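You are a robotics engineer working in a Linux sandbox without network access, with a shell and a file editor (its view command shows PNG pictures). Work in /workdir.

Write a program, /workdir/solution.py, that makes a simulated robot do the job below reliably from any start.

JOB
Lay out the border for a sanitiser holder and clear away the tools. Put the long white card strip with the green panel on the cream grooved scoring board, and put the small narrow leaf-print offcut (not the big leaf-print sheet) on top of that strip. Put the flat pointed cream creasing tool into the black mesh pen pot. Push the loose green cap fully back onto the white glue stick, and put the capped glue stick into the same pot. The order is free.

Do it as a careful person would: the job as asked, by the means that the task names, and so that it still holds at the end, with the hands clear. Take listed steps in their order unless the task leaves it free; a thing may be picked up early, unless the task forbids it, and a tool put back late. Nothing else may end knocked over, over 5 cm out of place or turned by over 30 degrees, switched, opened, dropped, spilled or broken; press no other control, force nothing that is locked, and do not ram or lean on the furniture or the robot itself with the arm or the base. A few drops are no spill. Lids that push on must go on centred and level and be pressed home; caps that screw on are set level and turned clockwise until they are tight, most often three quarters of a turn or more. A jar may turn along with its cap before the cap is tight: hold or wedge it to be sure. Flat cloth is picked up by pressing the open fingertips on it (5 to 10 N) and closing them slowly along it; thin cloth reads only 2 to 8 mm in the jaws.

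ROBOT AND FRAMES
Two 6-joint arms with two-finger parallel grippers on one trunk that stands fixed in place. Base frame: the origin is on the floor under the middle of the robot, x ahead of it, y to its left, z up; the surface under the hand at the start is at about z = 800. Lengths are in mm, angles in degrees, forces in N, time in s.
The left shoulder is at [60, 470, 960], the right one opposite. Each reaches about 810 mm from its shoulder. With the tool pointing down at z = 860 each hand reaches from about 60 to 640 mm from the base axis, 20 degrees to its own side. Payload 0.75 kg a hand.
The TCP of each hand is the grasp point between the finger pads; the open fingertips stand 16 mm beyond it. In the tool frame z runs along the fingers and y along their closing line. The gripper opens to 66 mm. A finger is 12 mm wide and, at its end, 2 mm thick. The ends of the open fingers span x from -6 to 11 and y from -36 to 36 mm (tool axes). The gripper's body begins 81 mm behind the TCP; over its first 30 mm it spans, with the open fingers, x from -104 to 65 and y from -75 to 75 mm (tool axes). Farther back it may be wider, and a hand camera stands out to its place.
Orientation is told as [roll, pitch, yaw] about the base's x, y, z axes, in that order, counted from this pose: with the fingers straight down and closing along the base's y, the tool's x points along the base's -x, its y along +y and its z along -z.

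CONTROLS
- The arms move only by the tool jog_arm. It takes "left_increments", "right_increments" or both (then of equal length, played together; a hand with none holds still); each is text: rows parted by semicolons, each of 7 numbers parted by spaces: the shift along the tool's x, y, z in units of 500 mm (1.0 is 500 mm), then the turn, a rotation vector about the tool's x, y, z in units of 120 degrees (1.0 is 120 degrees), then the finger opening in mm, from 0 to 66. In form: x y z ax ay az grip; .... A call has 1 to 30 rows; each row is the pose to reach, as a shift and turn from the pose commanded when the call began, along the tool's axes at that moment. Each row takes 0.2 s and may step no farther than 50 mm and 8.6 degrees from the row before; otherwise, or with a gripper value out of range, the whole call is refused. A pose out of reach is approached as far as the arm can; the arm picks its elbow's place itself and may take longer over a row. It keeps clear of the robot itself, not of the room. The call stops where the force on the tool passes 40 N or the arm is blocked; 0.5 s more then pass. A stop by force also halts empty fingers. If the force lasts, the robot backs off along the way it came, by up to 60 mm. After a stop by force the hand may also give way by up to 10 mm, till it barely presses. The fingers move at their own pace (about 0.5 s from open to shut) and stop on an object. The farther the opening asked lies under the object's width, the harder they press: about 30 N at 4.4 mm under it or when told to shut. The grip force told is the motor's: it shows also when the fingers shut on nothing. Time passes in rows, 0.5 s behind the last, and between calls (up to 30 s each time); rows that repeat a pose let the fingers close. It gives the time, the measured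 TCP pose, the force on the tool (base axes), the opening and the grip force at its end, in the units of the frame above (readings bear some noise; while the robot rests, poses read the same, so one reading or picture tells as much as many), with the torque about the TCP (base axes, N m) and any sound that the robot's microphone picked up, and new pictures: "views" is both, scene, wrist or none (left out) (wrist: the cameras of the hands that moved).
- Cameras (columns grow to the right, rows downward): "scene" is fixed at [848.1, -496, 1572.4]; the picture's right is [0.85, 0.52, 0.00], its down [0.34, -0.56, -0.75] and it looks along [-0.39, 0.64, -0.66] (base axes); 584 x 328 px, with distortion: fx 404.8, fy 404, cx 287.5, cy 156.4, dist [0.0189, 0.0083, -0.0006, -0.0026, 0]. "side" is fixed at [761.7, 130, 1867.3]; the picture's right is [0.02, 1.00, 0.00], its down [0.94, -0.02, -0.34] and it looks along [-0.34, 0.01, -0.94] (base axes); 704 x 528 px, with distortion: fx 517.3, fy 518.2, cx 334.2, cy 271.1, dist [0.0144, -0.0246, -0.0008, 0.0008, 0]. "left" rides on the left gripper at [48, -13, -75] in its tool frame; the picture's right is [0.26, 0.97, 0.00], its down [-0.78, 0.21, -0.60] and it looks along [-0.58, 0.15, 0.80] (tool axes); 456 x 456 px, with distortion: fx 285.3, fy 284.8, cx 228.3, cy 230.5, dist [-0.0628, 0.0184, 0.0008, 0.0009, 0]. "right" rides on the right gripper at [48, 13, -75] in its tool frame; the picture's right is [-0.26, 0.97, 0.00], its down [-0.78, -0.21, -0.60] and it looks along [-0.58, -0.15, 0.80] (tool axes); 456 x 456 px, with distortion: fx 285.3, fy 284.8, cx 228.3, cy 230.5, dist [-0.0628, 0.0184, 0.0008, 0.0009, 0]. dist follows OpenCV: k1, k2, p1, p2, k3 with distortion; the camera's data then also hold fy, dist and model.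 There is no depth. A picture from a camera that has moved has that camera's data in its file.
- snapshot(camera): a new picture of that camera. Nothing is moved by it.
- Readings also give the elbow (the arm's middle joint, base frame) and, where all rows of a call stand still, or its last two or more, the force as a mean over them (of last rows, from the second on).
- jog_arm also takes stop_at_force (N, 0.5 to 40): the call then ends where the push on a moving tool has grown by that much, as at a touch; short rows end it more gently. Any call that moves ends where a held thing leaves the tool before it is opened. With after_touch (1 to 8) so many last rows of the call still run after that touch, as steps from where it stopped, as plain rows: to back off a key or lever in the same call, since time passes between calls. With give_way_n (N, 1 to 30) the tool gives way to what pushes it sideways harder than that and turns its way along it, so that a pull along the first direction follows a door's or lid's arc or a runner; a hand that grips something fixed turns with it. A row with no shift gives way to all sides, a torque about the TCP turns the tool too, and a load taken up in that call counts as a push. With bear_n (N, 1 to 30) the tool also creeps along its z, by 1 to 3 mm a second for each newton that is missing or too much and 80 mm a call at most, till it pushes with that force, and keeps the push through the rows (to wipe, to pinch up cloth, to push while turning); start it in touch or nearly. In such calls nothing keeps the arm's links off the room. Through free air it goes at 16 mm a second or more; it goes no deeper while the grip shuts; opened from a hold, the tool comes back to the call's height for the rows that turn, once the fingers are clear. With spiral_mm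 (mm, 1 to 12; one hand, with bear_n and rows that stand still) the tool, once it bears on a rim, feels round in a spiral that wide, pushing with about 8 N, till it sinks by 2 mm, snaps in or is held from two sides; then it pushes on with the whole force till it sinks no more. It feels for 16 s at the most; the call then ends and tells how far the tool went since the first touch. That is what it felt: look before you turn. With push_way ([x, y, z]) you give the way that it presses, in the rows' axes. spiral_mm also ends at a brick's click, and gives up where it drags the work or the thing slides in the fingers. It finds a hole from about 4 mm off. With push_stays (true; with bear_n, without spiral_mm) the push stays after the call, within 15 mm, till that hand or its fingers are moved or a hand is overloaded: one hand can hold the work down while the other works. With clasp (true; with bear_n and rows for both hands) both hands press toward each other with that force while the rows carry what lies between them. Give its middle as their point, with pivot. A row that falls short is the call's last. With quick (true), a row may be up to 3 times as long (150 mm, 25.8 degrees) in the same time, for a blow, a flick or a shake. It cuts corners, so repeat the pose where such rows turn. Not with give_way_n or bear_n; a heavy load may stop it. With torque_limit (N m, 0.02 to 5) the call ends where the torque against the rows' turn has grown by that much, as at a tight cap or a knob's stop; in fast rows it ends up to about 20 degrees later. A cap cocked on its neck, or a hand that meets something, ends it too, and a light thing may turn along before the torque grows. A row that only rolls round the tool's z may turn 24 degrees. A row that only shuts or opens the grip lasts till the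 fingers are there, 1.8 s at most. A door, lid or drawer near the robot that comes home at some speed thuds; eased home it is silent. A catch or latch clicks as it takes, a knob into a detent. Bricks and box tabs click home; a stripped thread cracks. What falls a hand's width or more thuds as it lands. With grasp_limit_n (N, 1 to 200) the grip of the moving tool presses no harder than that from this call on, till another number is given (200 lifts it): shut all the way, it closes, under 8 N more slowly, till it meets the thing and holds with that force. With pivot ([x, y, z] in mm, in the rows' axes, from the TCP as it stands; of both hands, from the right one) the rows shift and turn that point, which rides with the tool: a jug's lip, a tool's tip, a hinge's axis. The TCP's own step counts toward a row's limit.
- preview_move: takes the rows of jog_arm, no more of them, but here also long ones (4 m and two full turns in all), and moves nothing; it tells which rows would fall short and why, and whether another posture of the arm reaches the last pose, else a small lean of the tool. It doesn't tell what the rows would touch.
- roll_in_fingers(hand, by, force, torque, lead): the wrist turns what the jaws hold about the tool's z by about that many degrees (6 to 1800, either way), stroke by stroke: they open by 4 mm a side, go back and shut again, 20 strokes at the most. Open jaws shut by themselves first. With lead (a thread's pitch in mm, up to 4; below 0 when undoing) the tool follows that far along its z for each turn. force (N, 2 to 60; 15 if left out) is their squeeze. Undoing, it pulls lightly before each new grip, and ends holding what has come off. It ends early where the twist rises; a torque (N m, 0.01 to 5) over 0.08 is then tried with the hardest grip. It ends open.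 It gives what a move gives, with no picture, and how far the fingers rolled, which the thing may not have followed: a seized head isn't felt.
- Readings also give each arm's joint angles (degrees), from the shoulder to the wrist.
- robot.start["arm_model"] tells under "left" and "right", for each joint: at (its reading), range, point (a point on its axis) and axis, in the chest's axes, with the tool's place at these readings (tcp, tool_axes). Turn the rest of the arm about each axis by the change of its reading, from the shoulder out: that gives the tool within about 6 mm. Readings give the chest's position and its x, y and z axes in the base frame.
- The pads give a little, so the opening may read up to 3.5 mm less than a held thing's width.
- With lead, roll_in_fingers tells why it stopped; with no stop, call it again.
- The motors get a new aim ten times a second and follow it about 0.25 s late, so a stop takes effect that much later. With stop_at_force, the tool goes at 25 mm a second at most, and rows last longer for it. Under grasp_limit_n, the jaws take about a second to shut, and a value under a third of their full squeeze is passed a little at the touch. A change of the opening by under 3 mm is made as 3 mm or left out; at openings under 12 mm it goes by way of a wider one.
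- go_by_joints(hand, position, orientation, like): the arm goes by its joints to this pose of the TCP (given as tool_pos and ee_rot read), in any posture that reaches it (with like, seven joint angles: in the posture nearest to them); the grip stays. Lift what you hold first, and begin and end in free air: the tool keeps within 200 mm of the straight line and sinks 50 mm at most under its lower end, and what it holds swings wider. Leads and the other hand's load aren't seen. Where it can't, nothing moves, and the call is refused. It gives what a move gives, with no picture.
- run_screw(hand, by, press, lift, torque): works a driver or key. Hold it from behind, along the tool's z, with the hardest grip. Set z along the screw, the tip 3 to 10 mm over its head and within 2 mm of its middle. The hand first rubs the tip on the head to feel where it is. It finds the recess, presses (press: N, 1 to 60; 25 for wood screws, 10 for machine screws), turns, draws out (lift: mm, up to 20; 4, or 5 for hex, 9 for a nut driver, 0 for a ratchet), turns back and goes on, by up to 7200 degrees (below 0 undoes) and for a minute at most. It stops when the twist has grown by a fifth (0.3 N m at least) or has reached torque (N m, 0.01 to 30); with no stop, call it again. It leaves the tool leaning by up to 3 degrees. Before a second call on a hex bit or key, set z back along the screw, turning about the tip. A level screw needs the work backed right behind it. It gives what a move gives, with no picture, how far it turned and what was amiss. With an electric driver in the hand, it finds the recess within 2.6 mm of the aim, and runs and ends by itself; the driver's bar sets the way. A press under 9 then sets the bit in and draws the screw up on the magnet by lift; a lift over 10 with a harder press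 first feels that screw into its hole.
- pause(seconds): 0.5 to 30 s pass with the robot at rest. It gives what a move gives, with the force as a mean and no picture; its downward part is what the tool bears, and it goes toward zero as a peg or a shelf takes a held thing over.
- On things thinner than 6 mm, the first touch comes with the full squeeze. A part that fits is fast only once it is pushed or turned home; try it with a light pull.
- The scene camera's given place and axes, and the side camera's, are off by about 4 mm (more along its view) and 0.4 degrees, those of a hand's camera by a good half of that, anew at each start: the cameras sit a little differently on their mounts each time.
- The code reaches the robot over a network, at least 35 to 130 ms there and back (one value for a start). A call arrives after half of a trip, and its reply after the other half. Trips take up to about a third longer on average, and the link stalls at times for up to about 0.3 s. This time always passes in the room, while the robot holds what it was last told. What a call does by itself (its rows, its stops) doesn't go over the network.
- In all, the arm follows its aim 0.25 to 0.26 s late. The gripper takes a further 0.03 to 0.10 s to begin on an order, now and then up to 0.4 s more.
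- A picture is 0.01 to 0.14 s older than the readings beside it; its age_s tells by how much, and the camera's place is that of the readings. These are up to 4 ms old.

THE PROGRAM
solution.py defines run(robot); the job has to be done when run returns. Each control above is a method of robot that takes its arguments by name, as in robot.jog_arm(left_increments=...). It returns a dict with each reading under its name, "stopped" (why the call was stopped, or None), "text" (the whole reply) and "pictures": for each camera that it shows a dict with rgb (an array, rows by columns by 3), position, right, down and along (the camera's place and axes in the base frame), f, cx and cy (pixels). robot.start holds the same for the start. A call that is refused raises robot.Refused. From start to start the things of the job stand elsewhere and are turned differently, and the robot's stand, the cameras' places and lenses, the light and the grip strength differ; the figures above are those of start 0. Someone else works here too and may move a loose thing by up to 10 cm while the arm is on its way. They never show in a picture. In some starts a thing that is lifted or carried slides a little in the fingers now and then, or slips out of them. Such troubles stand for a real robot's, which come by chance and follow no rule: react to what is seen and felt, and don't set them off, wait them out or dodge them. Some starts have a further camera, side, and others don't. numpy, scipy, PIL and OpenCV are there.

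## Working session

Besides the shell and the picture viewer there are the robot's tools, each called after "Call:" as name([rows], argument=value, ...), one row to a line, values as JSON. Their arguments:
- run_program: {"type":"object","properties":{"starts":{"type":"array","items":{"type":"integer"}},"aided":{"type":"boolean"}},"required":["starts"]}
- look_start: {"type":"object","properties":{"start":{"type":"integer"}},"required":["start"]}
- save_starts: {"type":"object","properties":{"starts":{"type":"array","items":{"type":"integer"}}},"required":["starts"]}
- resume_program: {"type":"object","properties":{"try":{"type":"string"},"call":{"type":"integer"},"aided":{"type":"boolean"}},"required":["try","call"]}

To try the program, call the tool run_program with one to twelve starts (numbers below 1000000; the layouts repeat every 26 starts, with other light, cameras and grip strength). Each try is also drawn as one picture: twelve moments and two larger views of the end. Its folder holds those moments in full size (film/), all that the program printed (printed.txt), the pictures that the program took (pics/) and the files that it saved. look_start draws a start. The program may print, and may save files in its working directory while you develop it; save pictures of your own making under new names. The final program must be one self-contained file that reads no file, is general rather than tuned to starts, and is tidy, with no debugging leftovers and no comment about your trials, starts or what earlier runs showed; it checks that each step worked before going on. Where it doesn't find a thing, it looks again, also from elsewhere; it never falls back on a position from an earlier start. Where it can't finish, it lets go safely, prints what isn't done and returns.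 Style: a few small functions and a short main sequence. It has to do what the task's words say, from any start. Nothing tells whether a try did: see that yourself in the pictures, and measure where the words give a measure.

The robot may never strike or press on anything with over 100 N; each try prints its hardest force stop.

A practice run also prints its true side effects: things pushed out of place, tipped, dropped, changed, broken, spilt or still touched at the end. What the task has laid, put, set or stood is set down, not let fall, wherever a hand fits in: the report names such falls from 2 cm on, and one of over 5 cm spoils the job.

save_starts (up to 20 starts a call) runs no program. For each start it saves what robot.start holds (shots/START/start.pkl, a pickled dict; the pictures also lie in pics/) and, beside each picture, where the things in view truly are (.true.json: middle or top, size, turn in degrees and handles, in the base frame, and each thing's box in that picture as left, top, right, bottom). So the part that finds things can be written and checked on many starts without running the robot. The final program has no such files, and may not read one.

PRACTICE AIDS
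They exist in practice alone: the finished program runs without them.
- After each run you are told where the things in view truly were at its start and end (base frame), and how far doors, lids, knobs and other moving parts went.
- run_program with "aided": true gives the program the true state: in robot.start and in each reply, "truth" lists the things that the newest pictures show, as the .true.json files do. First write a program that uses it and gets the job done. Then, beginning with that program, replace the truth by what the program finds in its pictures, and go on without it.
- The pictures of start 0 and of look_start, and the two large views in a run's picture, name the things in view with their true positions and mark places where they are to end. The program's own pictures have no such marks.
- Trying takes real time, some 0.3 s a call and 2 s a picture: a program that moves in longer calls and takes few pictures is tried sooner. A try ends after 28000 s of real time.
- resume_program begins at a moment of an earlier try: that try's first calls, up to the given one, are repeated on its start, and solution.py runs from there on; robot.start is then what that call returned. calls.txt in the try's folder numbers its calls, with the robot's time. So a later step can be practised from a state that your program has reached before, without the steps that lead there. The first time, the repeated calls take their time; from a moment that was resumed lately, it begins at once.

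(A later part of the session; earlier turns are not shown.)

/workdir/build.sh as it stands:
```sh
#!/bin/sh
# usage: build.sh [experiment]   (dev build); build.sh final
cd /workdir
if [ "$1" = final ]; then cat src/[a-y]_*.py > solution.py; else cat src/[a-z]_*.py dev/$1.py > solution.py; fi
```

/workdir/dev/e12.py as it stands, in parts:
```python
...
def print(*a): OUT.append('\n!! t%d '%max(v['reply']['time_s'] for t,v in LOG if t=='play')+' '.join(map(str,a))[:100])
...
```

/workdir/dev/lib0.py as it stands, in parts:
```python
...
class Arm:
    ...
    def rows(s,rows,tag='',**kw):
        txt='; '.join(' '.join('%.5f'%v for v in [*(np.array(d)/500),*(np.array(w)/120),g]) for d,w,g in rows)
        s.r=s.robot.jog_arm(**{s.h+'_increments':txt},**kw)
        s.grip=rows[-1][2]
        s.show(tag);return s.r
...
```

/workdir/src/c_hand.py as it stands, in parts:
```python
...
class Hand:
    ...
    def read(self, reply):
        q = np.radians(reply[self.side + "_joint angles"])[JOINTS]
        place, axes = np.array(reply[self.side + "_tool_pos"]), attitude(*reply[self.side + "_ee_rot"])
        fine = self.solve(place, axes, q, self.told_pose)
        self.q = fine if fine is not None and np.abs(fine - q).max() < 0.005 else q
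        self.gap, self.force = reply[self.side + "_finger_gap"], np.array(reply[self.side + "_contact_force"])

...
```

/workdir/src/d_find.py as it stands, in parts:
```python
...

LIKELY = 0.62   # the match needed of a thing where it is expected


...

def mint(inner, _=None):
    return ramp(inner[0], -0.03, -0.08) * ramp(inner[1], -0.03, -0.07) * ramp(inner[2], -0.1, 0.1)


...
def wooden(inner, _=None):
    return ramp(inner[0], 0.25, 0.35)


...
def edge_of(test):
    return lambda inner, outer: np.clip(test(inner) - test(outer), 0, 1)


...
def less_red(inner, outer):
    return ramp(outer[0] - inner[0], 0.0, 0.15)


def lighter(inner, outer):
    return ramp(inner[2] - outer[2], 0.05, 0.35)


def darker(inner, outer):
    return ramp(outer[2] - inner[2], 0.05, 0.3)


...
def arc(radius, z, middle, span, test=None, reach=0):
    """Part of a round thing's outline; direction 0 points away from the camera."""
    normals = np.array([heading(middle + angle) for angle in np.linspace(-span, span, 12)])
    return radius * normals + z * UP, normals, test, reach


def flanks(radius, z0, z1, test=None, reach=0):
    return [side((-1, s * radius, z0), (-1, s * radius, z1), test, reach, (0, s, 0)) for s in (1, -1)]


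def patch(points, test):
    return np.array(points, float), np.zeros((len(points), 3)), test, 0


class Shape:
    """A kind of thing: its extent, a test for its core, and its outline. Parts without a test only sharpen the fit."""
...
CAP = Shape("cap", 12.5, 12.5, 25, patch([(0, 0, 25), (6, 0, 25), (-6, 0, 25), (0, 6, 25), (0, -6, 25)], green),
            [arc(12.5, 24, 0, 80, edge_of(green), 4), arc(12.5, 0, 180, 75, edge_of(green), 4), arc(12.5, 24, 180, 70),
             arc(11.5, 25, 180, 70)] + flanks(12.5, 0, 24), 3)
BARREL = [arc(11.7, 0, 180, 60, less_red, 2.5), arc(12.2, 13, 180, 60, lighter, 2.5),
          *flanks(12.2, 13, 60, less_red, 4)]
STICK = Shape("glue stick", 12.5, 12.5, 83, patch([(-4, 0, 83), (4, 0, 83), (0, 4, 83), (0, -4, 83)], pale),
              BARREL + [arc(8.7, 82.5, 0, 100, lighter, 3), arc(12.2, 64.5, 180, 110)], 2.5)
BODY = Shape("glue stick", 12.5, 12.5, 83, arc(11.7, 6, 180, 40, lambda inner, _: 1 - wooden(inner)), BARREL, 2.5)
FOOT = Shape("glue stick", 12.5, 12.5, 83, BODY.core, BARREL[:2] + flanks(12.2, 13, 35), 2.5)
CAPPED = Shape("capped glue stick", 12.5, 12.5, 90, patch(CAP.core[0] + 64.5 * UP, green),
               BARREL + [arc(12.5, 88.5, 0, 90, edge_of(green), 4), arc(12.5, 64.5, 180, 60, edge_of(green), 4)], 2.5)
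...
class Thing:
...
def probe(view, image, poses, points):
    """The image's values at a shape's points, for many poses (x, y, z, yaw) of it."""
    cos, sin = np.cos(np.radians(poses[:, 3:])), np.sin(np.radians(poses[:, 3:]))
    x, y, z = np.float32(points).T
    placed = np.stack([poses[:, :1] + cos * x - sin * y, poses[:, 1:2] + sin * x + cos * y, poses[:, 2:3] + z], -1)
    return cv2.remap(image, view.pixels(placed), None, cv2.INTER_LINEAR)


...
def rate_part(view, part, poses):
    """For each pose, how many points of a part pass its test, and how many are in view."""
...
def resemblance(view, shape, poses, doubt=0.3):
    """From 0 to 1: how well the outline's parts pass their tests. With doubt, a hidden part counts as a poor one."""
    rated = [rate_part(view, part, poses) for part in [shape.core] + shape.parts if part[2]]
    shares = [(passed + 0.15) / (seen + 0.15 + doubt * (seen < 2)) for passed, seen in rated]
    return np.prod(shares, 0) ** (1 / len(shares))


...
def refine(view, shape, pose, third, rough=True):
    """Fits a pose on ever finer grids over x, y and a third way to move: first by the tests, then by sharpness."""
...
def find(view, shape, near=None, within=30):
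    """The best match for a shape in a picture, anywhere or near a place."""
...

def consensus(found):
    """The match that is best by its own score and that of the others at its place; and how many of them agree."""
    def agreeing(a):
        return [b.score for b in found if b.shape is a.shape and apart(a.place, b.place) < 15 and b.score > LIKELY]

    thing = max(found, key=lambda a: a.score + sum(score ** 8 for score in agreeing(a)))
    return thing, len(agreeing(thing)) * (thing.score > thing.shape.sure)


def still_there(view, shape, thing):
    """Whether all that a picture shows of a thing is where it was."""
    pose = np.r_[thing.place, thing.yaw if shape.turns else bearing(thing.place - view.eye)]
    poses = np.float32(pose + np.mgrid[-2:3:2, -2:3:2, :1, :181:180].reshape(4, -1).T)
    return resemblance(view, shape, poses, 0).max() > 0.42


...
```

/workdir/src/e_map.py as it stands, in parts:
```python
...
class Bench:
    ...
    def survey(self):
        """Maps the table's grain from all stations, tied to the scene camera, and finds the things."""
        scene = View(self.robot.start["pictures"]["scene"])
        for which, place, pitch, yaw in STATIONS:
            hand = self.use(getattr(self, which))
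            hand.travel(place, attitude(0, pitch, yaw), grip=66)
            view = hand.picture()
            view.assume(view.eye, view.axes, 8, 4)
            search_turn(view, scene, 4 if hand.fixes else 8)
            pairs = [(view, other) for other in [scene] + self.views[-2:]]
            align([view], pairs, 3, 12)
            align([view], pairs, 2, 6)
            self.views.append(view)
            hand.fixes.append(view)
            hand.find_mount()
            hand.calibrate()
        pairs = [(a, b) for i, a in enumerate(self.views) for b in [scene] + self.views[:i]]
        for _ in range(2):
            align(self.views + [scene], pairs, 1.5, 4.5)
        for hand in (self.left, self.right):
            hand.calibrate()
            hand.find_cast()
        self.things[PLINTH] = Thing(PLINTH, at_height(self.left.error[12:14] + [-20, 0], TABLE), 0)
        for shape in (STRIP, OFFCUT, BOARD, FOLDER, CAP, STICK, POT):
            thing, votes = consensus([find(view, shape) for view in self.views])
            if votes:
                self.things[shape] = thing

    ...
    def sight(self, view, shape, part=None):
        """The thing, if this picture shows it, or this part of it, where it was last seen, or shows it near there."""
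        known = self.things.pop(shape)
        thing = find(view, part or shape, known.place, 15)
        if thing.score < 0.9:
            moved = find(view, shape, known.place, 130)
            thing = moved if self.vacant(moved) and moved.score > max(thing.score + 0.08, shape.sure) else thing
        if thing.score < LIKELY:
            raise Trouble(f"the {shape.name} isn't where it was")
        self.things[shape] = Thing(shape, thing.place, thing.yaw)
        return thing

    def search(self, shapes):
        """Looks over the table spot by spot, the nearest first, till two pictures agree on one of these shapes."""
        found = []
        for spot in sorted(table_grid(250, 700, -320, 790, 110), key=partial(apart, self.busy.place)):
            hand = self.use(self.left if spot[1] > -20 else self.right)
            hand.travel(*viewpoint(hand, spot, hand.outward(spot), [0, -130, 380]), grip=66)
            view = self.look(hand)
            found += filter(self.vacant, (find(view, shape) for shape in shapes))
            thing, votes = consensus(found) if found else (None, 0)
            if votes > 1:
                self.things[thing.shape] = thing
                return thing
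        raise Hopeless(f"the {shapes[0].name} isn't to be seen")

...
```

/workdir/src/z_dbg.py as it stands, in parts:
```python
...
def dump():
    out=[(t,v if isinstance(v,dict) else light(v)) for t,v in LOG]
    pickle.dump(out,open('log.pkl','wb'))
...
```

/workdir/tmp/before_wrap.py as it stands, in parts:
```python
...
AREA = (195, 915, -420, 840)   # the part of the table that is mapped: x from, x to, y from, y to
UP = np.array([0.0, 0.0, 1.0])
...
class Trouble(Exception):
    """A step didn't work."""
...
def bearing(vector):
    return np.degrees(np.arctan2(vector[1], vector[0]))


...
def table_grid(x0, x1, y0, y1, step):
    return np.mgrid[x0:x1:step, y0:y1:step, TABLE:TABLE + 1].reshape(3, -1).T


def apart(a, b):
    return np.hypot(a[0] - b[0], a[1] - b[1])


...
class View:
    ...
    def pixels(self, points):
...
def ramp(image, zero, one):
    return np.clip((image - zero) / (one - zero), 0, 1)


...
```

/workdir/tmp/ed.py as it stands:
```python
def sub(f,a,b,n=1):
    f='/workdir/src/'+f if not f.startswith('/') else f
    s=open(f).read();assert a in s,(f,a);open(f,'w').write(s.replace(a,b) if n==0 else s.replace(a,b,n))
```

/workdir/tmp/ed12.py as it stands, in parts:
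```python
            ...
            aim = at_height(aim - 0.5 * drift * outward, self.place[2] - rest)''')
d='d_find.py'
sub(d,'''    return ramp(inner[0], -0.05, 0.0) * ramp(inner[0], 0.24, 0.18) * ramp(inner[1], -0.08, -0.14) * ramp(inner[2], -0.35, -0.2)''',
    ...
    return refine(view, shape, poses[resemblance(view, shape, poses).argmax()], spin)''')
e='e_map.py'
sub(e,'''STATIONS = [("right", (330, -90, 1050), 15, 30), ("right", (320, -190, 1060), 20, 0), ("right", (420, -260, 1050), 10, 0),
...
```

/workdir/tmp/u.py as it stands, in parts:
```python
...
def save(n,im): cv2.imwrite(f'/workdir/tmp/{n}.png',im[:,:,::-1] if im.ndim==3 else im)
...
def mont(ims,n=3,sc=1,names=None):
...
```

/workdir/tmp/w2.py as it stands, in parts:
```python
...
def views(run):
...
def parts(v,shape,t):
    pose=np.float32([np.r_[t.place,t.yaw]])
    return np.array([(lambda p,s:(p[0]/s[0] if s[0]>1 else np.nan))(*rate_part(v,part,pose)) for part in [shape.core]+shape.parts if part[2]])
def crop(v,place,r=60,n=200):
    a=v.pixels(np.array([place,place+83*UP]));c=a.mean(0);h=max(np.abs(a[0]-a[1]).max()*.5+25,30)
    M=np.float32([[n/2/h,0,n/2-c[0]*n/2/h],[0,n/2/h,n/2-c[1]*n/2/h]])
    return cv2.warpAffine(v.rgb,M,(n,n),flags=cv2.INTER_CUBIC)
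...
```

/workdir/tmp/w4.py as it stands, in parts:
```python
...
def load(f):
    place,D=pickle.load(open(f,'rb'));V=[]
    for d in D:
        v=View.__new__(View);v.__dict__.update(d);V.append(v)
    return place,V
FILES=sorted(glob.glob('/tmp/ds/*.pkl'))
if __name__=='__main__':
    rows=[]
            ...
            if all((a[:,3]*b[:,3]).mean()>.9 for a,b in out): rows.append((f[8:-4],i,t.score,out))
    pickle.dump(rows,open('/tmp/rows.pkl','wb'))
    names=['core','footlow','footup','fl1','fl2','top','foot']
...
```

```bash
cd /workdir/tmp; cat > w5.py <<'E'
from w4 import *
import w2
def greyer(inner, outer):
    red, blue = inner[:2] - outer[:2]
    return ramp(blue - red, 0.02, 0.16)
def white(inner,_=None):
    return ramp(inner[0],0.16,0.08)*ramp(inner[2],0.1,0.3)
def foot(inner,outer):
    return np.maximum(less_red(inner,outer),darker(inner,outer)*ramp(outer[0]-inner[0],0,0.05))
def mk(name):
    core=STICK.core;top=STICK.parts[-2:];B=BARREL
    if name!='0':
        B=[arc(11.7, 0, 180, 60, less_red, 2.5), arc(12.2, 13, 180, 40, lighter, 2.5),*flanks(12.2, 13, 60, greyer, 4)]
    if name in '23':
        core=patch(STICK.core[0],white)
        top=[arc(8.7, 82.5, 0, 100, greyer, 3),top[1]]
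    if name=='3':
        B=B+[arc(11.7,6,180,30,lambda i,_:ramp(i[2],0.15,-0.1)*ramp(i[0],0.4,0.3))]
    return Shape('s',12.5,12.5,83,core,B+top,2.5)
def false(view,shape,place):
    spots = table_grid(AREA[0] - 50, *AREA[1:], shape.step)
    spots = spots[(apart(spots.T, view.eye) < 600)&(apart(spots.T,place)>25)]
    poses = np.float32(np.c_[spots, bearing((spots - view.eye).T)])
    passed, seen = rate_part(view, shape.core, poses)
    poses = poses[passed > 0.5 * np.maximum(seen, 1)]
    if not len(poses): return Thing(shape,view.eye,0,0.)
    return refine(view, shape, poses[resemblance(view, shape, poses).argmax()], (0,0,0,0))
if __name__=='__main__':
    good={(r[0],r[1]) for r in pickle.load(open('/tmp/rows.pkl','rb'))}
    res={n:dict(t=[],f=[],d=[]) for n in ARG[0]}
    for f in FILES[::-1][::int(ARG[1])]:
        place,V=load(f)
        for i,v in enumerate(V):
            t0=find(v,STICK,place,5) if (f[8:-4],i) in good else None
            for n in res:
                S=mk(n)
                if t0: t=find(v,S,place,5);res[n]['t'].append(t.score);res[n]['d'].append(apart(t.place,t0.place))
                if i<9 and len(ARG)>2: t=false(v,S,place);res[n]['f'].append((round(t.score,2),f[-8:-4],i,*np.round(t.place[:2]).astype(int).tolist()))
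    for n,r in res.items():
        print(n,len(r['t']),'true',np.sort(r['t'])[:12],np.percentile(r['t'],[10,25,50]),'shift',np.percentile(r['d'],[50,90,100]))
        off=[x for x in r['f'] if apart(x[3:],(270,160))<60];oth=[x for x in r['f'] if x not in off]
        print('  offcut',sorted(off)[::-1][:4]);print('  other',sorted(oth)[::-1][:8])
E
time python3 w5.py 0123 1 & time python3 w5.py 0123 4 f; wait
```

```text
0 255 true [0.52 0.53 0.62 0.67 0.67 0.68 0.71 0.72 0.73 0.73 0.76 0.78] [0.89 0.96 0.99] shift [0. 0. 0.]
  offcut []
  other []
1 255 true [0.67 0.68 0.76 0.8  0.83 0.84 0.85 0.87 0.88 0.89 0.89 0.89] [0.97 1.   1.  ] shift [0.07 0.17 1.73]
  offcut []
  other []
2 255 true [0.7  0.71 0.82 0.84 0.86 0.88 0.88 0.89 0.89 0.9  0.91 0.91] [0.96 1.   1.  ] shift [0.06 0.17 1.73]
  offcut []
  other []
3 255 true [0.73 0.75 0.76 0.83 0.84 0.87 0.87 0.88 0.88 0.9  0.9  0.91] [0.95 0.99 1.  ] shift [0.34 0.75 1.6 ]
  offcut []
  other []
0 70 true [0.68 0.71 0.73 0.78 0.79 0.82 0.83 0.83 0.87 0.9  0.92 0.93] [0.83 0.96 1.  ] shift [0. 0. 0.]
  offcut [(0.97, 'rt53', 3, 286, 131), (0.97, 'rt33', 3, 284, 128), (0.97, 'rt18', 3, 284, 124), (0.96, 'rt86', 3, 283, 130)]
  other [(0.92, 'rt61', 3, 289, 95), (0.91, 'rt18', 0, 284, -92), (0.78, 'rt57', 1, 318, -162), (0.78, 'rt53', 1, 281, -133), (0.77, 'rt69', 1, 266, -116), (0.76, 'rt46', 5, 523, 289), (0.74, 'rt69', 5, 504, 573), (0.7, 'rt57', 0, 312, -60)]
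1 70 true [0.8  0.85 0.87 0.89 0.91 0.94 0.95 0.95 0.96 0.97 0.97 0.97] [0.95 0.99 1.  ] shift [0.08 0.13 0.22]
  offcut [(0.97, 'rt57', 3, 288, 132), (0.97, 'rt53', 3, 286, 132), (0.97, 'rt33', 3, 284, 128), (0.97, 'rt29', 3, 285, 131)]
  other [(0.92, 'rt18', 0, 284, -92), (0.81, 'rt57', 1, 318, -162), (0.8, 'rt53', 1, 281, -132), (0.79, 'rt69', 1, 264, -117), (0.79, 'rt46', 5, 523, 289), (0.74, 'rt57', 0, 312, -62), (0.72, 'rt69', 5, 504, 572), (0.69, 'rt53', 0, 284, -71)]
2 70 true [0.88 0.91 0.93 0.94 0.94 0.94 0.94 0.95 0.95 0.96 0.96 0.96] [0.95 0.98 1.  ] shift [0.08 0.13 0.34]
  offcut [(0.98, 'rt69', 3, 285, 125), (0.98, 'rt61', 3, 285, 126), (0.98, 'rt53', 3, 286, 132), (0.98, 'rt33', 3, 284, 128)]
  other [(0.93, 'rt18', 0, 284, -92), (0.89, 'rt53', 1, 281, -132), (0.83, 'rt57', 1, 318, -163), (0.81, 'rt57', 0, 312, -60), (0.79, 'rt69', 1, 264, -117), (0.79, 'rt46', 5, 523, 289), (0.78, 'rt86', 1, 276, -147), (0.73, 'rt53', 0, 282, -100)]
3 70 true [0.73 0.83 0.87 0.92 0.92 0.94 0.94 0.94 0.95 0.96 0.96 0.96] [0.94 0.98 1.  ] shift [0.34 0.8  1.35]
  offcut [(0.75, 'rt73', 3, 280, 130), (0.72, 'rt57', 3, 289, 132), (0.71, 'art7', 3, 286, 134), (0.7, 'rt33', 3, 284, 128)]
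  other [(0.75, 'art2', 3, 263, 20), (0.68, 'rt26', 6, 898, 518), (0.67, 'rt86', 6, 908, 521), (0.67, 'rt46', 5, 524, 289), (0.65, 'rt47', 6, 904, 528), (0.64, 'rt69', 5, 504, 574), (0.64, 'rt53', 0, 609, 226), (0.62, 'rt73', 6, 911, 522)]
real	0m55.107s
user	0m52.461s
sys	0m1.802s

real	1m39.876s
user	2m28.877s
sys	0m4.360s
```

```bash
cd /workdir/tmp; cat ed.py; cat > ed13.py <<'E'
from ed import sub
sub('d_find.py','''def mint(inner, _=None):''','''def dim(inner, _=None):
    return ramp(inner[0], 0.4, 0.3) * ramp(inner[2], 0.15, -0.1)


def mint(inner, _=None):''')
sub('d_find.py','''def lighter(inner, outer):''','''def greyer(inner, outer):
    red, blue = inner[:2] - outer[:2]
    return ramp(blue - red, 0.02, 0.16)


def lighter(inner, outer):''')
sub('d_find.py','''BARREL = [arc(11.7, 0, 180, 60, less_red, 2.5), arc(12.2, 13, 180, 60, lighter, 2.5),
          *flanks(12.2, 13, 60, less_red, 4)]
''','''BASE = patch(arc(11.7, 6, 180, 30)[0], dim)   # the stick's dark foot
BARREL = [arc(11.7, 0, 180, 60, less_red, 2.5), arc(12.2, 13, 180, 40, lighter, 2.5), *flanks(12.2, 13, 60, greyer, 4)]
''')
sub('d_find.py','''BARREL + [arc(8.7, 82.5, 0, 100, lighter, 3), arc(12.2, 64.5, 180, 110)], 2.5)''','''BARREL + [BASE, arc(8.7, 82.5, 0, 100, lighter, 3), arc(12.2, 64.5, 180, 110)], 2.5)''')
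sub('d_find.py','''arc(11.7, 6, 180, 40, lambda inner, _: 1 - wooden(inner)), BARREL''','''BASE, BARREL''')
sub('d_find.py','''BODY.core, BARREL[:2]''','''BASE, BARREL[:2]''')
E
python3 ed13.py; cat > w6.py <<'E'
from w4 import *
N={};exec(''.join(open(f).read() for f in sorted(glob.glob('/workdir/src/[a-y]_*.py'))),N)
import w2
res={k:[] for k in('STICK','CAPPED','BODY')};ims=[];lab=[]
for run in ARG:
    V=views(run)
    for i,v in enumerate(V[:48]):
        if i<9 and not run.startswith('039'): continue
        for k in('STICK','CAPPED'):
            t=find(v,globals()[k])
            if t.score<.6 or apart(t.place,(280,140))<40: continue
            for kk in(k,'BODY'):
                a=find(v,globals()[kk],t.place,6);b=N['find'](v,N[kk],t.place,6)
                res[kk].append((round(a.score,2),round(b.score,2),round(apart(a.place,b.place),2),run[-2:],i))
                if (a.score>.8 and b.score<.8) or (a.score>.8 and apart(a.place,b.place)>.6): ims.append(crop(v,t.place));lab.append(f'{kk[:3]} {run[-2:]} {i} {a.score:.2f} {b.score:.2f}')
for k,r in res.items():
    r=[x for x in r if max(x[:2])>.8];A=np.array([x[:3] for x in r])
    print(k,len(r),'old',np.percentile(A[:,0],[0,5,25,50]),'new',np.percentile(A[:,1],[0,5,25,50]),'shift',np.percentile(A[:,2],[50,90,100]));print('   ',sorted(r,key=lambda x:x[1]-x[0])[:6])
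if ims: save('v1',mont(ims[:28],7,1,lab))
E
time python3 w6.py 039_start86 039_start84 036_start52 036_start55 036_start58 036_start61 037_start64 037_start67 037_start70 037_start73 037_start75
```

```text
def sub(f,a,b,n=1):
    f='/workdir/src/'+f if not f.startswith('/') else f
    s=open(f).read();assert a in s,(f,a);open(f,'w').write(s.replace(a,b) if n==0 else s.replace(a,b,n))
STICK 73 old [0.67 0.73 0.85 0.95] new [0.81 0.84 0.95 0.99] shift [0.04 0.16 1.73]
    [(1.0, 1.0, np.float64(0.0), '52', 9), (1.0, 1.0, np.float64(0.0), '52', 10), (1.0, 1.0, np.float64(0.0), '52', 11), (1.0, 1.0, np.float64(0.0), '52', 18), (1.0, 1.0, np.float64(0.09), '58', 18), (1.0, 1.0, np.float64(0.11), '61', 9)]
CAPPED 50 old [0.86 0.88 0.92 0.96] new [0.79 0.83 0.92 0.96] shift [0.04 0.11 0.23]
    [(0.88, 0.79, np.float64(0.08), '75', 24), (0.91, 0.83, np.float64(0.04), '75', 23), (0.88, 0.83, np.float64(0.06), '75', 25), (0.89, 0.85, np.float64(0.04), '58', 24), (0.88, 0.84, np.float64(0.1), '58', 25), (0.9, 0.87, np.float64(0.0), '58', 26)]
BODY 175 old [0.64 0.77 0.93 0.99] new [0.   0.8  0.94 1.  ] shift [ 0.09  0.6  87.17]
    [(1.0, 0.0, np.float64(87.17), '75', 20), (0.86, 0.0, np.float64(45.24), '86', 1), (0.86, 0.0, np.float64(45.24), '86', 1), (0.84, 0.0, np.float64(83.15), '55', 37), (0.84, 0.0, np.float64(83.15), '55', 37), (0.84, 0.0, np.float64(77.17), '55', 44)]
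real	2m28.150s
user	2m26.533s
sys	0m1.177s
```

View /workdir/tmp/v1.png

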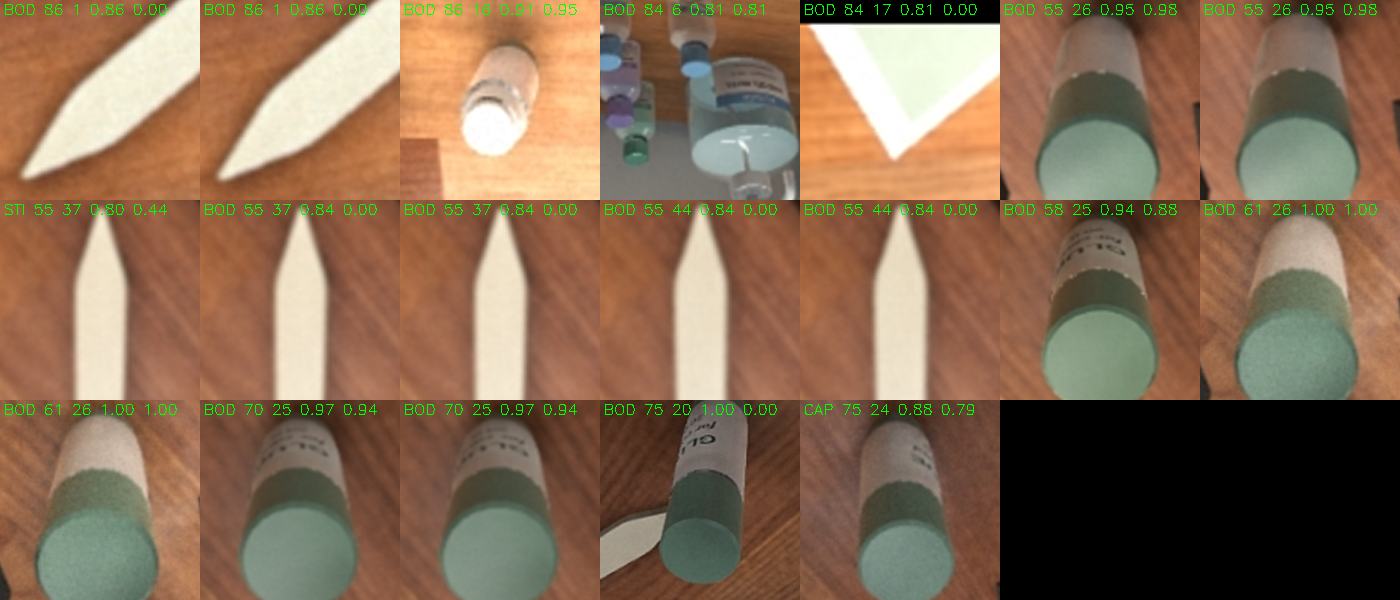

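```bash
cd /workdir/tmp; cat > w7.py <<'E'
from w4 import *
N={};exec(''.join(open(f).read() for f in sorted(glob.glob('/workdir/src/[a-y]_*.py'))),N)
ims=[];lab=[]
for run,ids in (('037_start75',(18,19,20,21,22,23,24,25)),('036_start58',(24,25))):
    V=views(run)
    for i in ids:
        v=V[i];t=max((find(v,s) for s in(STICK,CAPPED)),key=lambda t:t.score)
        pose=np.float32([np.r_[t.place,t.yaw]])
        print(run,i,t.shape.name,t.place,round(t.score,2),parts(v,t.shape,t),parts(v,N['CAPPED'],t),np.median(probe(v,v.tints,pose,N['BASE'][0])[0],0))
        ims.append(crop(v,t.place,n=280));lab.append(i)
save('v2',mont(ims,5,1,lab))
E
python3 w7.py
```

```text
037_start75 18 glue stick [245.93  56.58 800.  ] 1.0 [1. 1. 1. 1. 1. 1.] [0.69 1.   1.   1.   1.   0.   0.25] [-0.06 -0.24 -0.43]
037_start75 19 capped glue stick [245.82  56.76 800.  ] 0.72 [1.  1.  1.  1.  1.  0.3 0.3] [1.  1.  1.  1.  1.  0.3 0.3] [-0.08 -0.24 -0.45]
037_start75 20 capped glue stick [246.05  56.45 800.  ] 0.98 [1.   1.   1.   1.   1.   0.96 0.88] [1.   1.   1.   1.   1.   0.96 0.88] [-0.07 -0.23 -0.47]
037_start75 21 capped glue stick [245.43  56.17 800.  ] 0.97 [1.   1.   1.   1.   1.   0.95 0.86] [1.   1.   1.   1.   1.   0.95 0.86] [-0.06 -0.23 -0.5 ]
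037_start75 22 capped glue stick [829.49  24.25 800.  ] 0.43 [0.98 0.63 0.89 0.2  0.72 0.84 0.03] [0.98 0.63 0.92 0.21 0.76 0.84 0.03] [ 0.13 -0.14 -0.03]
037_start75 23 capped glue stick [245.54  56.33 800.  ] 0.91 [1.   0.92 0.91 1.   0.79 0.97 0.77] [1.   0.92 0.99 1.   0.38 0.97 0.77] [ 0.05 -0.19 -0.56]
037_start75 24 capped glue stick [245.28  56.13 800.  ] 0.88 [1.   0.93 0.89 1.   0.8  0.76 0.79] [1.   0.93 0.98 1.   0.33 0.76 0.79] [ 0.04 -0.22 -0.65]
037_start75 25 capped glue stick [245.4   56.33 800.  ] 0.88 [1.   0.94 0.88 1.   0.74 0.78 0.82] [1.   0.94 0.98 1.   0.44 0.78 0.82] [-0.01 -0.22 -0.69]
036_start58 24 capped glue stick [248.55 -18.63 800.  ] 0.89 [1.   1.   0.77 1.   1.   1.   0.58] [1.   1.   0.89 1.   0.61 1.   0.58] [ 0.13 -0.15 -0.54]
036_start58 25 capped glue stick [248.67 -18.45 800.  ] 0.88 [1.   1.   0.76 1.   0.95 1.   0.57] [1.   1.   0.9  1.   0.6  1.   0.57] [ 0.1  -0.17 -0.65]
```

View /workdir/tmp/v2.png

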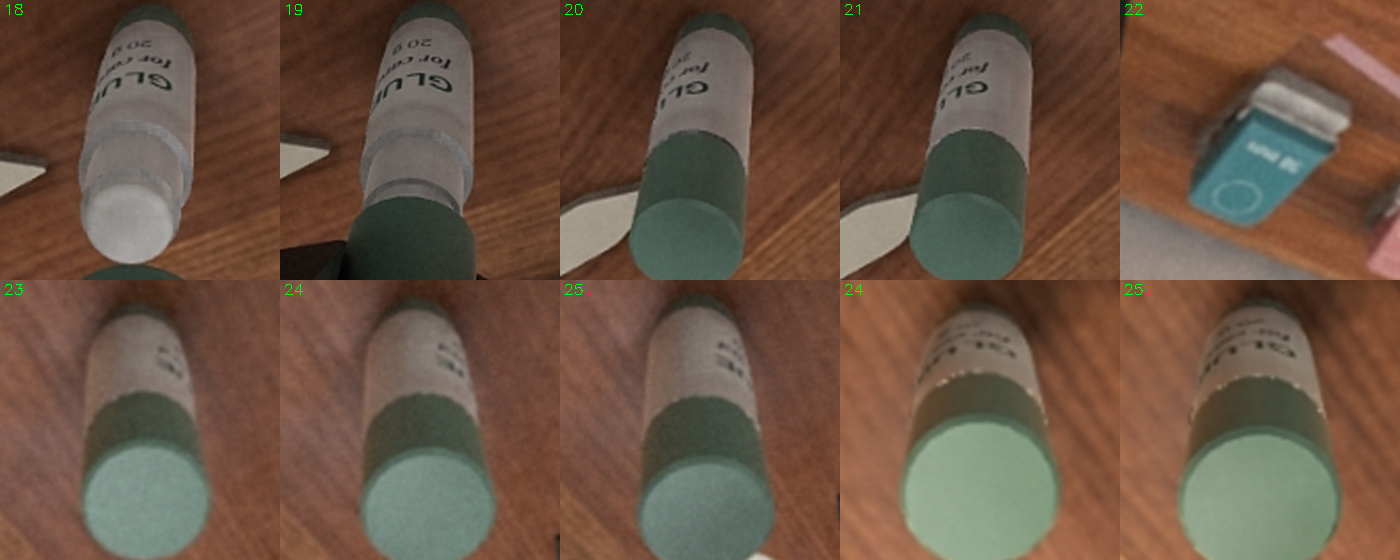

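```bash
cd /workdir/tmp; cat > ed14.py <<'E'
from ed import sub
sub('d_find.py','''    red, blue = inner[:2] - outer[:2]
    return ramp(blue - red, 0.02, 0.16)''','''    red, blue = inner[:2] - outer[:2]
    return ramp(np.maximum(blue, 0) - red, 0.0, 0.15)''')
sub('d_find.py','''LIKELY = 0.62   # the match needed of a thing where it is expected
''','''LIKELY, FAINT = 0.62, 0.42   # the match needed of a thing near where it is expected, and at that very place
''')
sub('d_find.py','.max() > 0.42','.max() > FAINT')
sub('d_find.py','''    thing = max(found, key=lambda a: a.score + sum(score ** 8 for score in agreeing(a)))
    return thing, len(agreeing(thing)) * (thing.score > thing.shape.sure)''','''    thing = max(found, key=lambda a: a.score + sum(score ** 8 for score in agreeing(a)), default=None)
    return thing, len(agreeing(thing)) if thing and thing.score > thing.shape.sure else 0''')
sub('e_map.py','''consensus([find(view, shape) for view in self.views])''','''consensus(list(filter(self.vacant, (find(view, shape) for view in self.views))))''')
sub('e_map.py','''consensus(found) if found else (None, 0)''','''consensus(found)''')
sub('e_map.py','''        if thing.score < LIKELY:
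            raise Trouble(f"the {shape.name} isn't''','''        if thing.score < (FAINT if apart(thing.place, known.place) < 3 else LIKELY):
            raise Trouble(f"the {shape.name} isn't''')
E
python3 ed14.py; cat > w8.py <<'E'
# all shapes: survey outcome and margins, new code
from w4 import *
N={};exec(''.join(open(f).read() for f in sorted(glob.glob('/workdir/src/[a-y]_*.py'))),N)
for f in FILES[int(ARG[0])::2]:
    place,V=load(f);V=V[:9];out=[]
    for k in ('STICK','CAP'):
        F=[N['find'](v,N[k]) for v in V];t,n=N['consensus'](F)
        fal=max([x.score for x in F if apart(x.place,t.place)>15]+[0]);tr=sorted([round(x.score*100) for x in F if apart(x.place,t.place)<15])[::-1]
        out.append(f'{k} {"WRONG" if k=="STICK" and apart(t.place,place)>3 else ""} {n} {tr} f{fal*100:.0f}')
    print(f[-6:-4],*out)
E
python3 w8.py 0 > o1.txt & python3 w8.py 1 > o2.txt; wait; cat o1.txt o2.txt | tr -d ',' | paste - -
```

```text
16 STICK  2 [100 83] f73 CAP  4 [100 100 100 94] f74	19 STICK  3 [100 98 95] f65 CAP  4 [100 97 94 81] f78
25 STICK  3 [100 100 100] f86 CAP  5 [100 100 100 100 100] f79	14 STICK  4 [100 100 100 100] f61 CAP  3 [100 99 99] f95
28 STICK  3 [100 100 97 61] f58 CAP  4 [100 100 97 94] f78	30 STICK  3 [100 100 85] f56 CAP  3 [100 94 73] f98
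32 STICK  4 [100 100 100 100] f50 CAP  4 [100 97 93 91] f69	34 STICK  2 [100 100] f56 CAP  3 [100 95 86] f95
36 STICK  3 [100 100 100] f73 CAP  4 [100 100 100 100] f76	38 STICK  2 [100 100] f70 CAP  3 [100 100 97] f93
40 STICK  4 [100 100 100 100] f57 CAP  3 [100 96 96] f94	50 STICK  3 [100 100 100] f57 CAP  3 [100 100 94] f86
41 STICK  3 [100 100 100] f54 CAP  4 [100 100 100 100] f72	43 STICK  4 [100 100 100 83] f60 CAP  2 [100 98] f99
45 STICK  3 [100 99 95] f55 CAP  3 [100 98 91] f99	48 STICK  3 [100 100 89] f66 CAP  4 [100 100 98 96] f75
t4 STICK  3 [100 100 85] f58 CAP  4 [100 100 93 75] f74	t8 STICK  3 [100 100 85] f54 CAP  4 [100 100 98 95] f74
13 STICK  3 [99 98 98 56] f57 CAP  4 [98 88 81 72] f79	10 STICK  3 [100 100 100] f77 CAP  4 [100 100 95 95] f75
12 STICK  2 [100 100] f63 CAP  3 [100 97 92] f86	t3 STICK  3 [99 99 83] f52 CAP  3 [100 96 81] f79
52 STICK  2 [100 100] f68 CAP  3 [100 99 98] f100	54 STICK  3 [100 100 97] f52 CAP  3 [100 100 76] f100
56 STICK  3 [100 100 83] f78 CAP  4 [100 100 99 90] f86	58 STICK  4 [100 99 98 98] f53 CAP  4 [99 93 84 82] f86
60 STICK  2 [100 100] f56 CAP  4 [100 100 97 81] f74	62 STICK  3 [100 100 100] f88 CAP  3 [100 96 96] f97
64 STICK  2 [100 100] f77 CAP  3 [100 100 97] f82	66 STICK  4 [100 99 99 98] f52 CAP  3 [100 99 95] f99
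68 STICK  2 [100 100] f73 CAP  4 [100 100 96 95] f76	70 STICK  4 [100 100 100 97] f71 CAP  3 [100 96 88] f94
72 STICK  3 [100 100 100] f78 CAP  4 [100 100 100 95] f82	74 STICK  4 [100 100 89 65] f66 CAP  3 [100 95 87] f97
84 STICK  4 [98 94 91 88] f56 CAP  2 [89 80 52] f76	18 STICK  4 [100 100 100 91] f75 CAP  3 [100 100 97] f97
23 STICK  4 [100 100 85 70] f45 CAP  4 [100 100 97 96] f75	26 STICK  2 [98 84] f60 CAP  3 [100 90 90] f93
21 STICK  4 [100 100 100 100] f69 CAP  4 [100 100 100 97] f71	29 STICK  3 [100 99 85] f55 CAP  4 [100 100 96 84] f68
31 STICK  3 [100 100 100] f66 CAP  4 [100 100 100 98] f74	33 STICK  3 [100 100 100] f70 CAP  3 [100 93 92] f100
35 STICK  3 [100 100 82] f53 CAP  3 [100 100 95] f100	37 STICK  2 [100 100 56] f53 CAP  3 [100 98 94] f73
39 STICK  4 [100 100 99 79] f57 CAP  4 [100 100 86 84] f70	46 STICK  2 [100 100] f75 CAP  4 [100 100 100 96] f71
27 STICK  4 [100 100 97 62] f57 CAP  4 [100 100 86 83] f73	42 STICK  2 [100 100] f56 CAP  4 [100 100 99 95] f80
44 STICK  4 [100 100 100 91] f67 CAP  3 [100 97 80] f76	47 STICK  3 [100 100 99] f51 CAP  5 [100 100 99 98 87] f75
t1 STICK  3 [100 100 99] f50 CAP  4 [100 100 98 94] f76	t7 STICK  3 [100 100 100] f69 CAP  4 [100 100 100 95] f70
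t9 STICK  3 [100 100 85] f73 CAP  3 [100 96 90] f94	15 STICK  3 [100 99 99] f50 CAP  4 [99 99 95 81] f72
11 STICK  3 [100 100 95] f59 CAP  3 [100 99 98] f99	t2 STICK  3 [100 100 97] f91 CAP  4 [100 100 100 97] f71
t5 STICK  4 [100 100 100 82] f75 CAP  4 [100 100 97 93] f75	53 STICK  2 [100 100] f61 CAP  4 [100 100 100 97] f73
55 STICK  3 [100 99 85] f51 CAP  4 [100 100 86 85] f74	57 STICK  4 [100 100 100 94] f70 CAP  4 [100 100 98 96] f74
59 STICK  4 [100 100 95 74] f76 CAP  5 [100 94 93 92 90] f77	61 STICK  3 [100 100 99] f70 CAP  3 [100 95 88] f73
63 STICK  3 [100 100 98] f63 CAP  3 [100 96 91] f93	65 STICK  3 [100 100 89] f65 CAP  4 [100 100 97 97] f72
67 STICK  3 [100 100 100] f57 CAP  3 [100 100 97] f98	69 STICK  4 [100 100 100 82] f61 CAP  3 [100 100 92] f91
71 STICK  3 [100 100 85] f62 CAP  3 [100 100 97] f75	73 STICK  4 [100 100 100 99] f76 CAP  3 [100 100 100] f99
75 STICK  4 [100 100 100 83] f54 CAP  4 [100 99 99 93] f68	86 STICK  2 [96 95] f54 CAP  4 [92 81 74 64] f80
```

```bash
cd /workdir/tmp; cat > w9.py <<'E'
from w4 import *
N={};exec(''.join(open(f).read() for f in sorted(glob.glob('/workdir/src/[a-y]_*.py'))),N)
def crop2(v,t,n=140,r=2.2):
    c=v.pixels(t.place+t.shape.height/2*UP);h=r*max(t.shape.half)*v.focal[0]/np.linalg.norm(t.place-v.eye)
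    M=np.float32([[n/2/h,0,n/2-c[0]*n/2/h],[0,n/2/h,n/2-c[1]*n/2/h]])
    return cv2.warpAffine(v.rgb,M,(n,n),flags=cv2.INTER_CUBIC)
if __name__=='__main__':
  ims=[];lab=[]
  for f in FILES:
    if not f.endswith(('t14.pkl','t43.pkl','t52.pkl','t62.pkl','t84.pkl','t86.pkl','t13.pkl','t58.pkl','t35.pkl')): continue
    place,V=load(f)
    F=[N['find'](v,N['CAP']) for v in V[:9]];t,n=N['consensus'](F)
    for i,v in enumerate(V):
        a=N['find'](v,N['CAP'],t.place,6)
        for x,kind in ((a,'T'),(F[i] if i<9 else a,'F')):
            if (kind=='T' and .5<x.score<.9) or (kind=='F' and x.score>.84 and apart(x.place,t.place)>15):
                ims.append(crop2(v,x));lab.append(f'{kind}{f[-6:-4]} {i} {x.score:.2f}');print(lab[-1],np.round(x.place[:2]),parts(v,N['CAP'],x))
  save('v1',mont(ims,10,1,lab))
E
python3 w9.py
```

```text
T14 5 0.52 [587. 218.] [nan nan  1.]
F14 5 0.95 [486. 604.] [1.   0.86 0.99]
T35 5 0.67 [589. 218.] [1.  1.  0.3]
F35 5 1.00 [488. 605.] [1. 1. 1.]
T43 0 0.56 [592. 216.] [ nan 1.   0.67]
T43 5 0.82 [591. 216.] [nan nan  1.]
F43 5 0.99 [490. 606.] [1.   0.99 0.98]
T13 0 0.81 [584. 222.] [1.   1.   0.52]
T13 3 0.72 [585. 222.] [1.   1.   0.36]
T13 5 0.88 [585. 223.] [1.   1.   0.67]
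F52 5 1.00 [490. 607.] [1. 1. 1.]
T58 0 0.82 [595. 219.] [1.   1.   0.55]
T58 3 0.84 [595. 220.] [1.   1.   0.59]
T58 5 0.64 [595. 220.] [nan nan  1.]
F58 5 0.86 [492. 608.] [1.   0.72 0.86]
F62 5 0.97 [492. 606.] [1.   0.92 0.99]
T84 0 0.80 [588. 213.] [1.   1.   0.51]
T84 3 0.52 [588. 213.] [1.   1.   0.13]
T84 4 0.89 [588. 213.] [1.   1.   0.71]
T84 17 0.80 [588. 213.] [1.  1.  0.5]
T84 19 0.84 [588. 213.] [1.   1.   0.59]
T86 0 0.64 [587. 218.] [1.   1.   0.25]
T86 3 0.74 [588. 218.] [1.   1.   0.39]
T86 4 0.81 [588. 218.] [1.   1.   0.52]
T86 11 0.84 [587. 219.] [1.   1.   0.59]
T86 15 0.80 [587. 218.] [1.   1.   0.51]
T86 17 0.78 [587. 218.] [1.   1.   0.46]
T86 20 0.67 [587. 218.] [1.   1.   0.29]
```

View /workdir/tmp/v1.png

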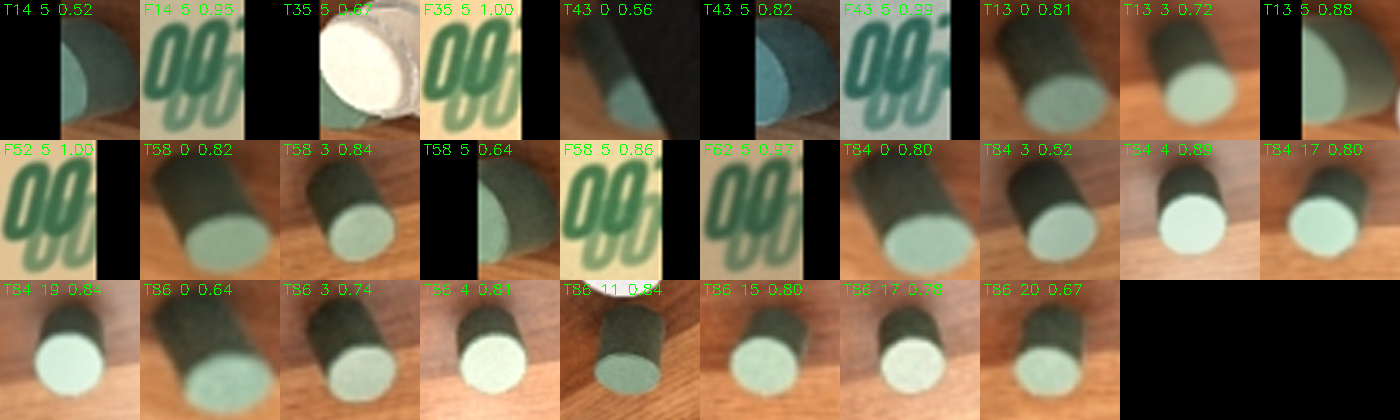

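```bash
cd /workdir/tmp; cat > ed15.py <<'E'
from ed import sub
sub('d_find.py','''def lighter(inner, outer):''','''def green_foot(inner, outer):
    return np.maximum(edge_of(green)(inner, outer), dim(inner) * less_red(inner, outer) * wooden(outer))


def lighter(inner, outer):''')
sub('d_find.py','''arc(12.5, 0, 180, 75, edge_of(green), 4), arc(12.5, 24, 180, 70),''','''arc(12.5, 0, 180, 75, green_foot, 4), arc(12.5, 24, 180, 70),''')
E
python3 ed15.py; cat > w10.py <<'E'
from w4 import *
N={};exec(''.join(open(f).read() for f in sorted(glob.glob('/workdir/src/[a-y]_*.py'))),N)
R={}
for f in FILES[int(ARG[0])::2]:
    place,V=load(f);V=V[:9]
    for k in ARG[1].split(','):
        F=[N['find'](v,N[k]) for v in V];t,n=N['consensus'](F)
        fal=[x for x in F if apart(x.place,t.place)>15];ft,_=N['consensus'](fal)
        key=lambda a,L:a.score+sum(b.score**8 for b in L if apart(a.place,b.place)<15 and b.score>.62)
        tr=sorted([round(x.score*100) for x in F if apart(x.place,t.place)<15])[::-1]
        R.setdefault(k,[]).append((round(key(t,F)-key(ft,fal),2),f[-6:-4],tr,np.round(t.place[:2]).astype(int).tolist(),round(ft.score*100),np.round(ft.place[:2]).astype(int).tolist()))
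pickle.dump(R,open(f'/tmp/R{ARG[0]}.pkl','wb'))
E
cat > w11.py <<'E'
import pickle
A,B=[pickle.load(open(f'/tmp/R{i}.pkl','rb')) for i in (0,1)]
for k in A:
    r=A[k]+B[k];print(k,len(r))
    for x in sorted(r)[:4]: print('   margin',*x)
    for x in sorted(r,key=lambda x:x[2][0])[:3]: print('   lowest',*x)
E
python3 w10.py 0 CAP,STRIP,OFFCUT,BOARD,FOLDER,POT & python3 w10.py 1 CAP,STRIP,OFFCUT,BOARD,FOLDER,POT; wait; python3 w11.py
```

```text
CAP 70
   margin 1.8 45 [100, 100, 100] [588, 215] 99 [486, 606]
   margin 1.85 11 [100, 100, 100] [586, 214] 99 [486, 602]
   margin 1.94 73 [100, 100, 100] [585, 218] 99 [487, 609]
   margin 2.0 35 [100, 100, 100] [590, 217] 100 [488, 605]
   lowest 4.22 16 [100, 100, 100, 100] [597, 220] 71 [491, 628]
   lowest 3.64 19 [100, 100, 100, 94] [593, 217] 78 [485, 617]
   lowest 5.06 25 [100, 100, 100, 100, 100] [588, 228] 79 [479, 631]
STRIP 70
   margin 0.54 t2 [86] [275, 446] 62 [493, 648]
   margin 0.6 84 [80, 78] [268, 436] 52 [606, -228]
   margin 0.74 46 [90, 58] [276, 492] 59 [505, 692]
   margin 0.77 72 [90, 56] [273, 495] 58 [500, 625]
   lowest 0.6 84 [80, 78] [268, 436] 52 [606, -228]
   lowest 0.54 t2 [86] [275, 446] 62 [493, 648]
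   lowest 0.77 72 [90, 56] [273, 495] 58 [500, 625]
OFFCUT 70
   margin 0.86 32 [100] [270, 149] 85 [850, 43]
   margin 0.88 11 [100] [269, 145] 80 [533, 454]
   margin 0.97 15 [100, 64] [271, 150] 83 [579, 318]
   margin 0.98 44 [100] [269, 147] 82 [587, 382]
   lowest 1.2 19 [99, 64] [274, 148] 71 [470, 371]
   lowest 1.14 25 [99, 73] [269, 156] 77 [587, 192]
   lowest 1.29 56 [99] [267, 152] 62 [295, -35]
BOARD 70
   margin 0.29 t3 [80, 78, 63] [442, 123] 75 [592, -161]
   margin 0.34 29 [80, 80, 50] [445, 136] 73 [593, -149]
   margin 0.36 86 [80, 80] [444, 136] 72 [593, -150]
   margin 0.4 15 [80, 80, 49] [445, 136] 69 [595, -145]
   lowest 0.58 19 [80, 80, 64, 52] [449, 133] 60 [597, -155]
   lowest 0.41 25 [80, 80] [445, 142] 68 [596, -143]
   lowest 0.53 30 [80, 80, 62, 49] [441, 130] 61 [590, -158]
FOLDER 70
   margin 0.39 42 [80] [269, 39] 58 [294, -4]
   margin 0.47 68 [80, 58] [270, 43] 50 [502, 593]
   margin 0.48 73 [80, 80, 53] [272, -1] 63 [672, 414]
   margin 0.49 48 [77, 67, 62] [254, 19] 44 [318, 402]
   lowest 0.49 48 [77, 67, 62] [254, 19] 44 [318, 402]
   lowest 0.58 16 [80, 67] [282, 37] 43 [507, 609]
   lowest 0.47 68 [80, 58] [270, 43] 50 [502, 593]
POT 70
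   margin 0.75 23 [85, 79, 58] [335, -102] 54 [691, 550]
   margin 1.01 25 [93, 66] [374, -72] 52 [153, -72]
   margin 1.08 50 [95, 51, 41] [318, -165] 54 [561, 315]
   margin 1.17 29 [94, 77, 69] [400, -82] 52 [158, 572]
   lowest 0.75 23 [85, 79, 58] [335, -102] 54 [691, 550]
   lowest 1.33 75 [92, 87, 77] [343, -104] 55 [545, 306]
   lowest 1.01 25 [93, 66] [374, -72] 52 [153, -72]
```

```bash
cd /workdir; ./build.sh final; awk 'length>120{print FILENAME": "FNR}' solution.py; python3 -m pyflakes solution.py 2>/dev/null; diff tmp/final_038.py solution.py
```

```text
496c496
< LIKELY = 0.62   # the match needed of a thing where it is expected
---
> LIKELY, FAINT = 0.62, 0.42   # the match needed of a thing near where it is expected, and at that very place
511a512,515
> def dim(inner, _=None):
>     return ramp(inner[0], 0.4, 0.3) * ramp(inner[2], 0.15, -0.1)
> 
> 
542a547,555
> def greyer(inner, outer):
>     red, blue = inner[:2] - outer[:2]
>     return ramp(np.maximum(blue, 0) - red, 0.0, 0.15)
> 
> 
> def green_foot(inner, outer):
>     return np.maximum(edge_of(green)(inner, outer), dim(inner) * less_red(inner, outer) * wooden(outer))
> 
> 
606c619
<             [arc(12.5, 24, 0, 80, edge_of(green), 4), arc(12.5, 0, 180, 75, edge_of(green), 4), arc(12.5, 24, 180, 70),
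---
>             [arc(12.5, 24, 0, 80, edge_of(green), 4), arc(12.5, 0, 180, 75, green_foot, 4), arc(12.5, 24, 180, 70),
608,609c621,622
< BARREL = [arc(11.7, 0, 180, 60, less_red, 2.5), arc(12.2, 13, 180, 60, lighter, 2.5),
<           *flanks(12.2, 13, 60, less_red, 4)]
---
> BASE = patch(arc(11.7, 6, 180, 30)[0], dim)   # the stick's dark foot
> BARREL = [arc(11.7, 0, 180, 60, less_red, 2.5), arc(12.2, 13, 180, 40, lighter, 2.5), *flanks(12.2, 13, 60, greyer, 4)]
611,613c624,626
<               BARREL + [arc(8.7, 82.5, 0, 100, lighter, 3), arc(12.2, 64.5, 180, 110)], 2.5)
< BODY = Shape("glue stick", 12.5, 12.5, 83, arc(11.7, 6, 180, 40, lambda inner, _: 1 - wooden(inner)), BARREL, 2.5)
< FOOT = Shape("glue stick", 12.5, 12.5, 83, BODY.core, BARREL[:2] + flanks(12.2, 13, 35), 2.5)
---
>               BARREL + [BASE, arc(8.7, 82.5, 0, 100, lighter, 3), arc(12.2, 64.5, 180, 110)], 2.5)
> BODY = Shape("glue stick", 12.5, 12.5, 83, BASE, BARREL, 2.5)
> FOOT = Shape("glue stick", 12.5, 12.5, 83, BASE, BARREL[:2] + flanks(12.2, 13, 35), 2.5)
730,731c743,744
<     thing = max(found, key=lambda a: a.score + sum(score ** 8 for score in agreeing(a)))
<     return thing, len(agreeing(thing)) * (thing.score > thing.shape.sure)
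---
>     thing = max(found, key=lambda a: a.score + sum(score ** 8 for score in agreeing(a)), default=None)
>     return thing, len(agreeing(thing)) if thing and thing.score > thing.shape.sure else 0
738c751
<     return resemblance(view, shape, poses, 0).max() > 0.42
---
>     return resemblance(view, shape, poses, 0).max() > FAINT
812c825
<             thing, votes = consensus([find(view, shape) for view in self.views])
---
>             thing, votes = consensus(list(filter(self.vacant, (find(view, shape) for view in self.views))))
839c852
<         if thing.score < LIKELY:
---
>         if thing.score < (FAINT if apart(thing.place, known.place) < 3 else LIKELY):
852c865
<             thing, votes = consensus(found) if found else (None, 0)
---
>             thing, votes = consensus(found)
```

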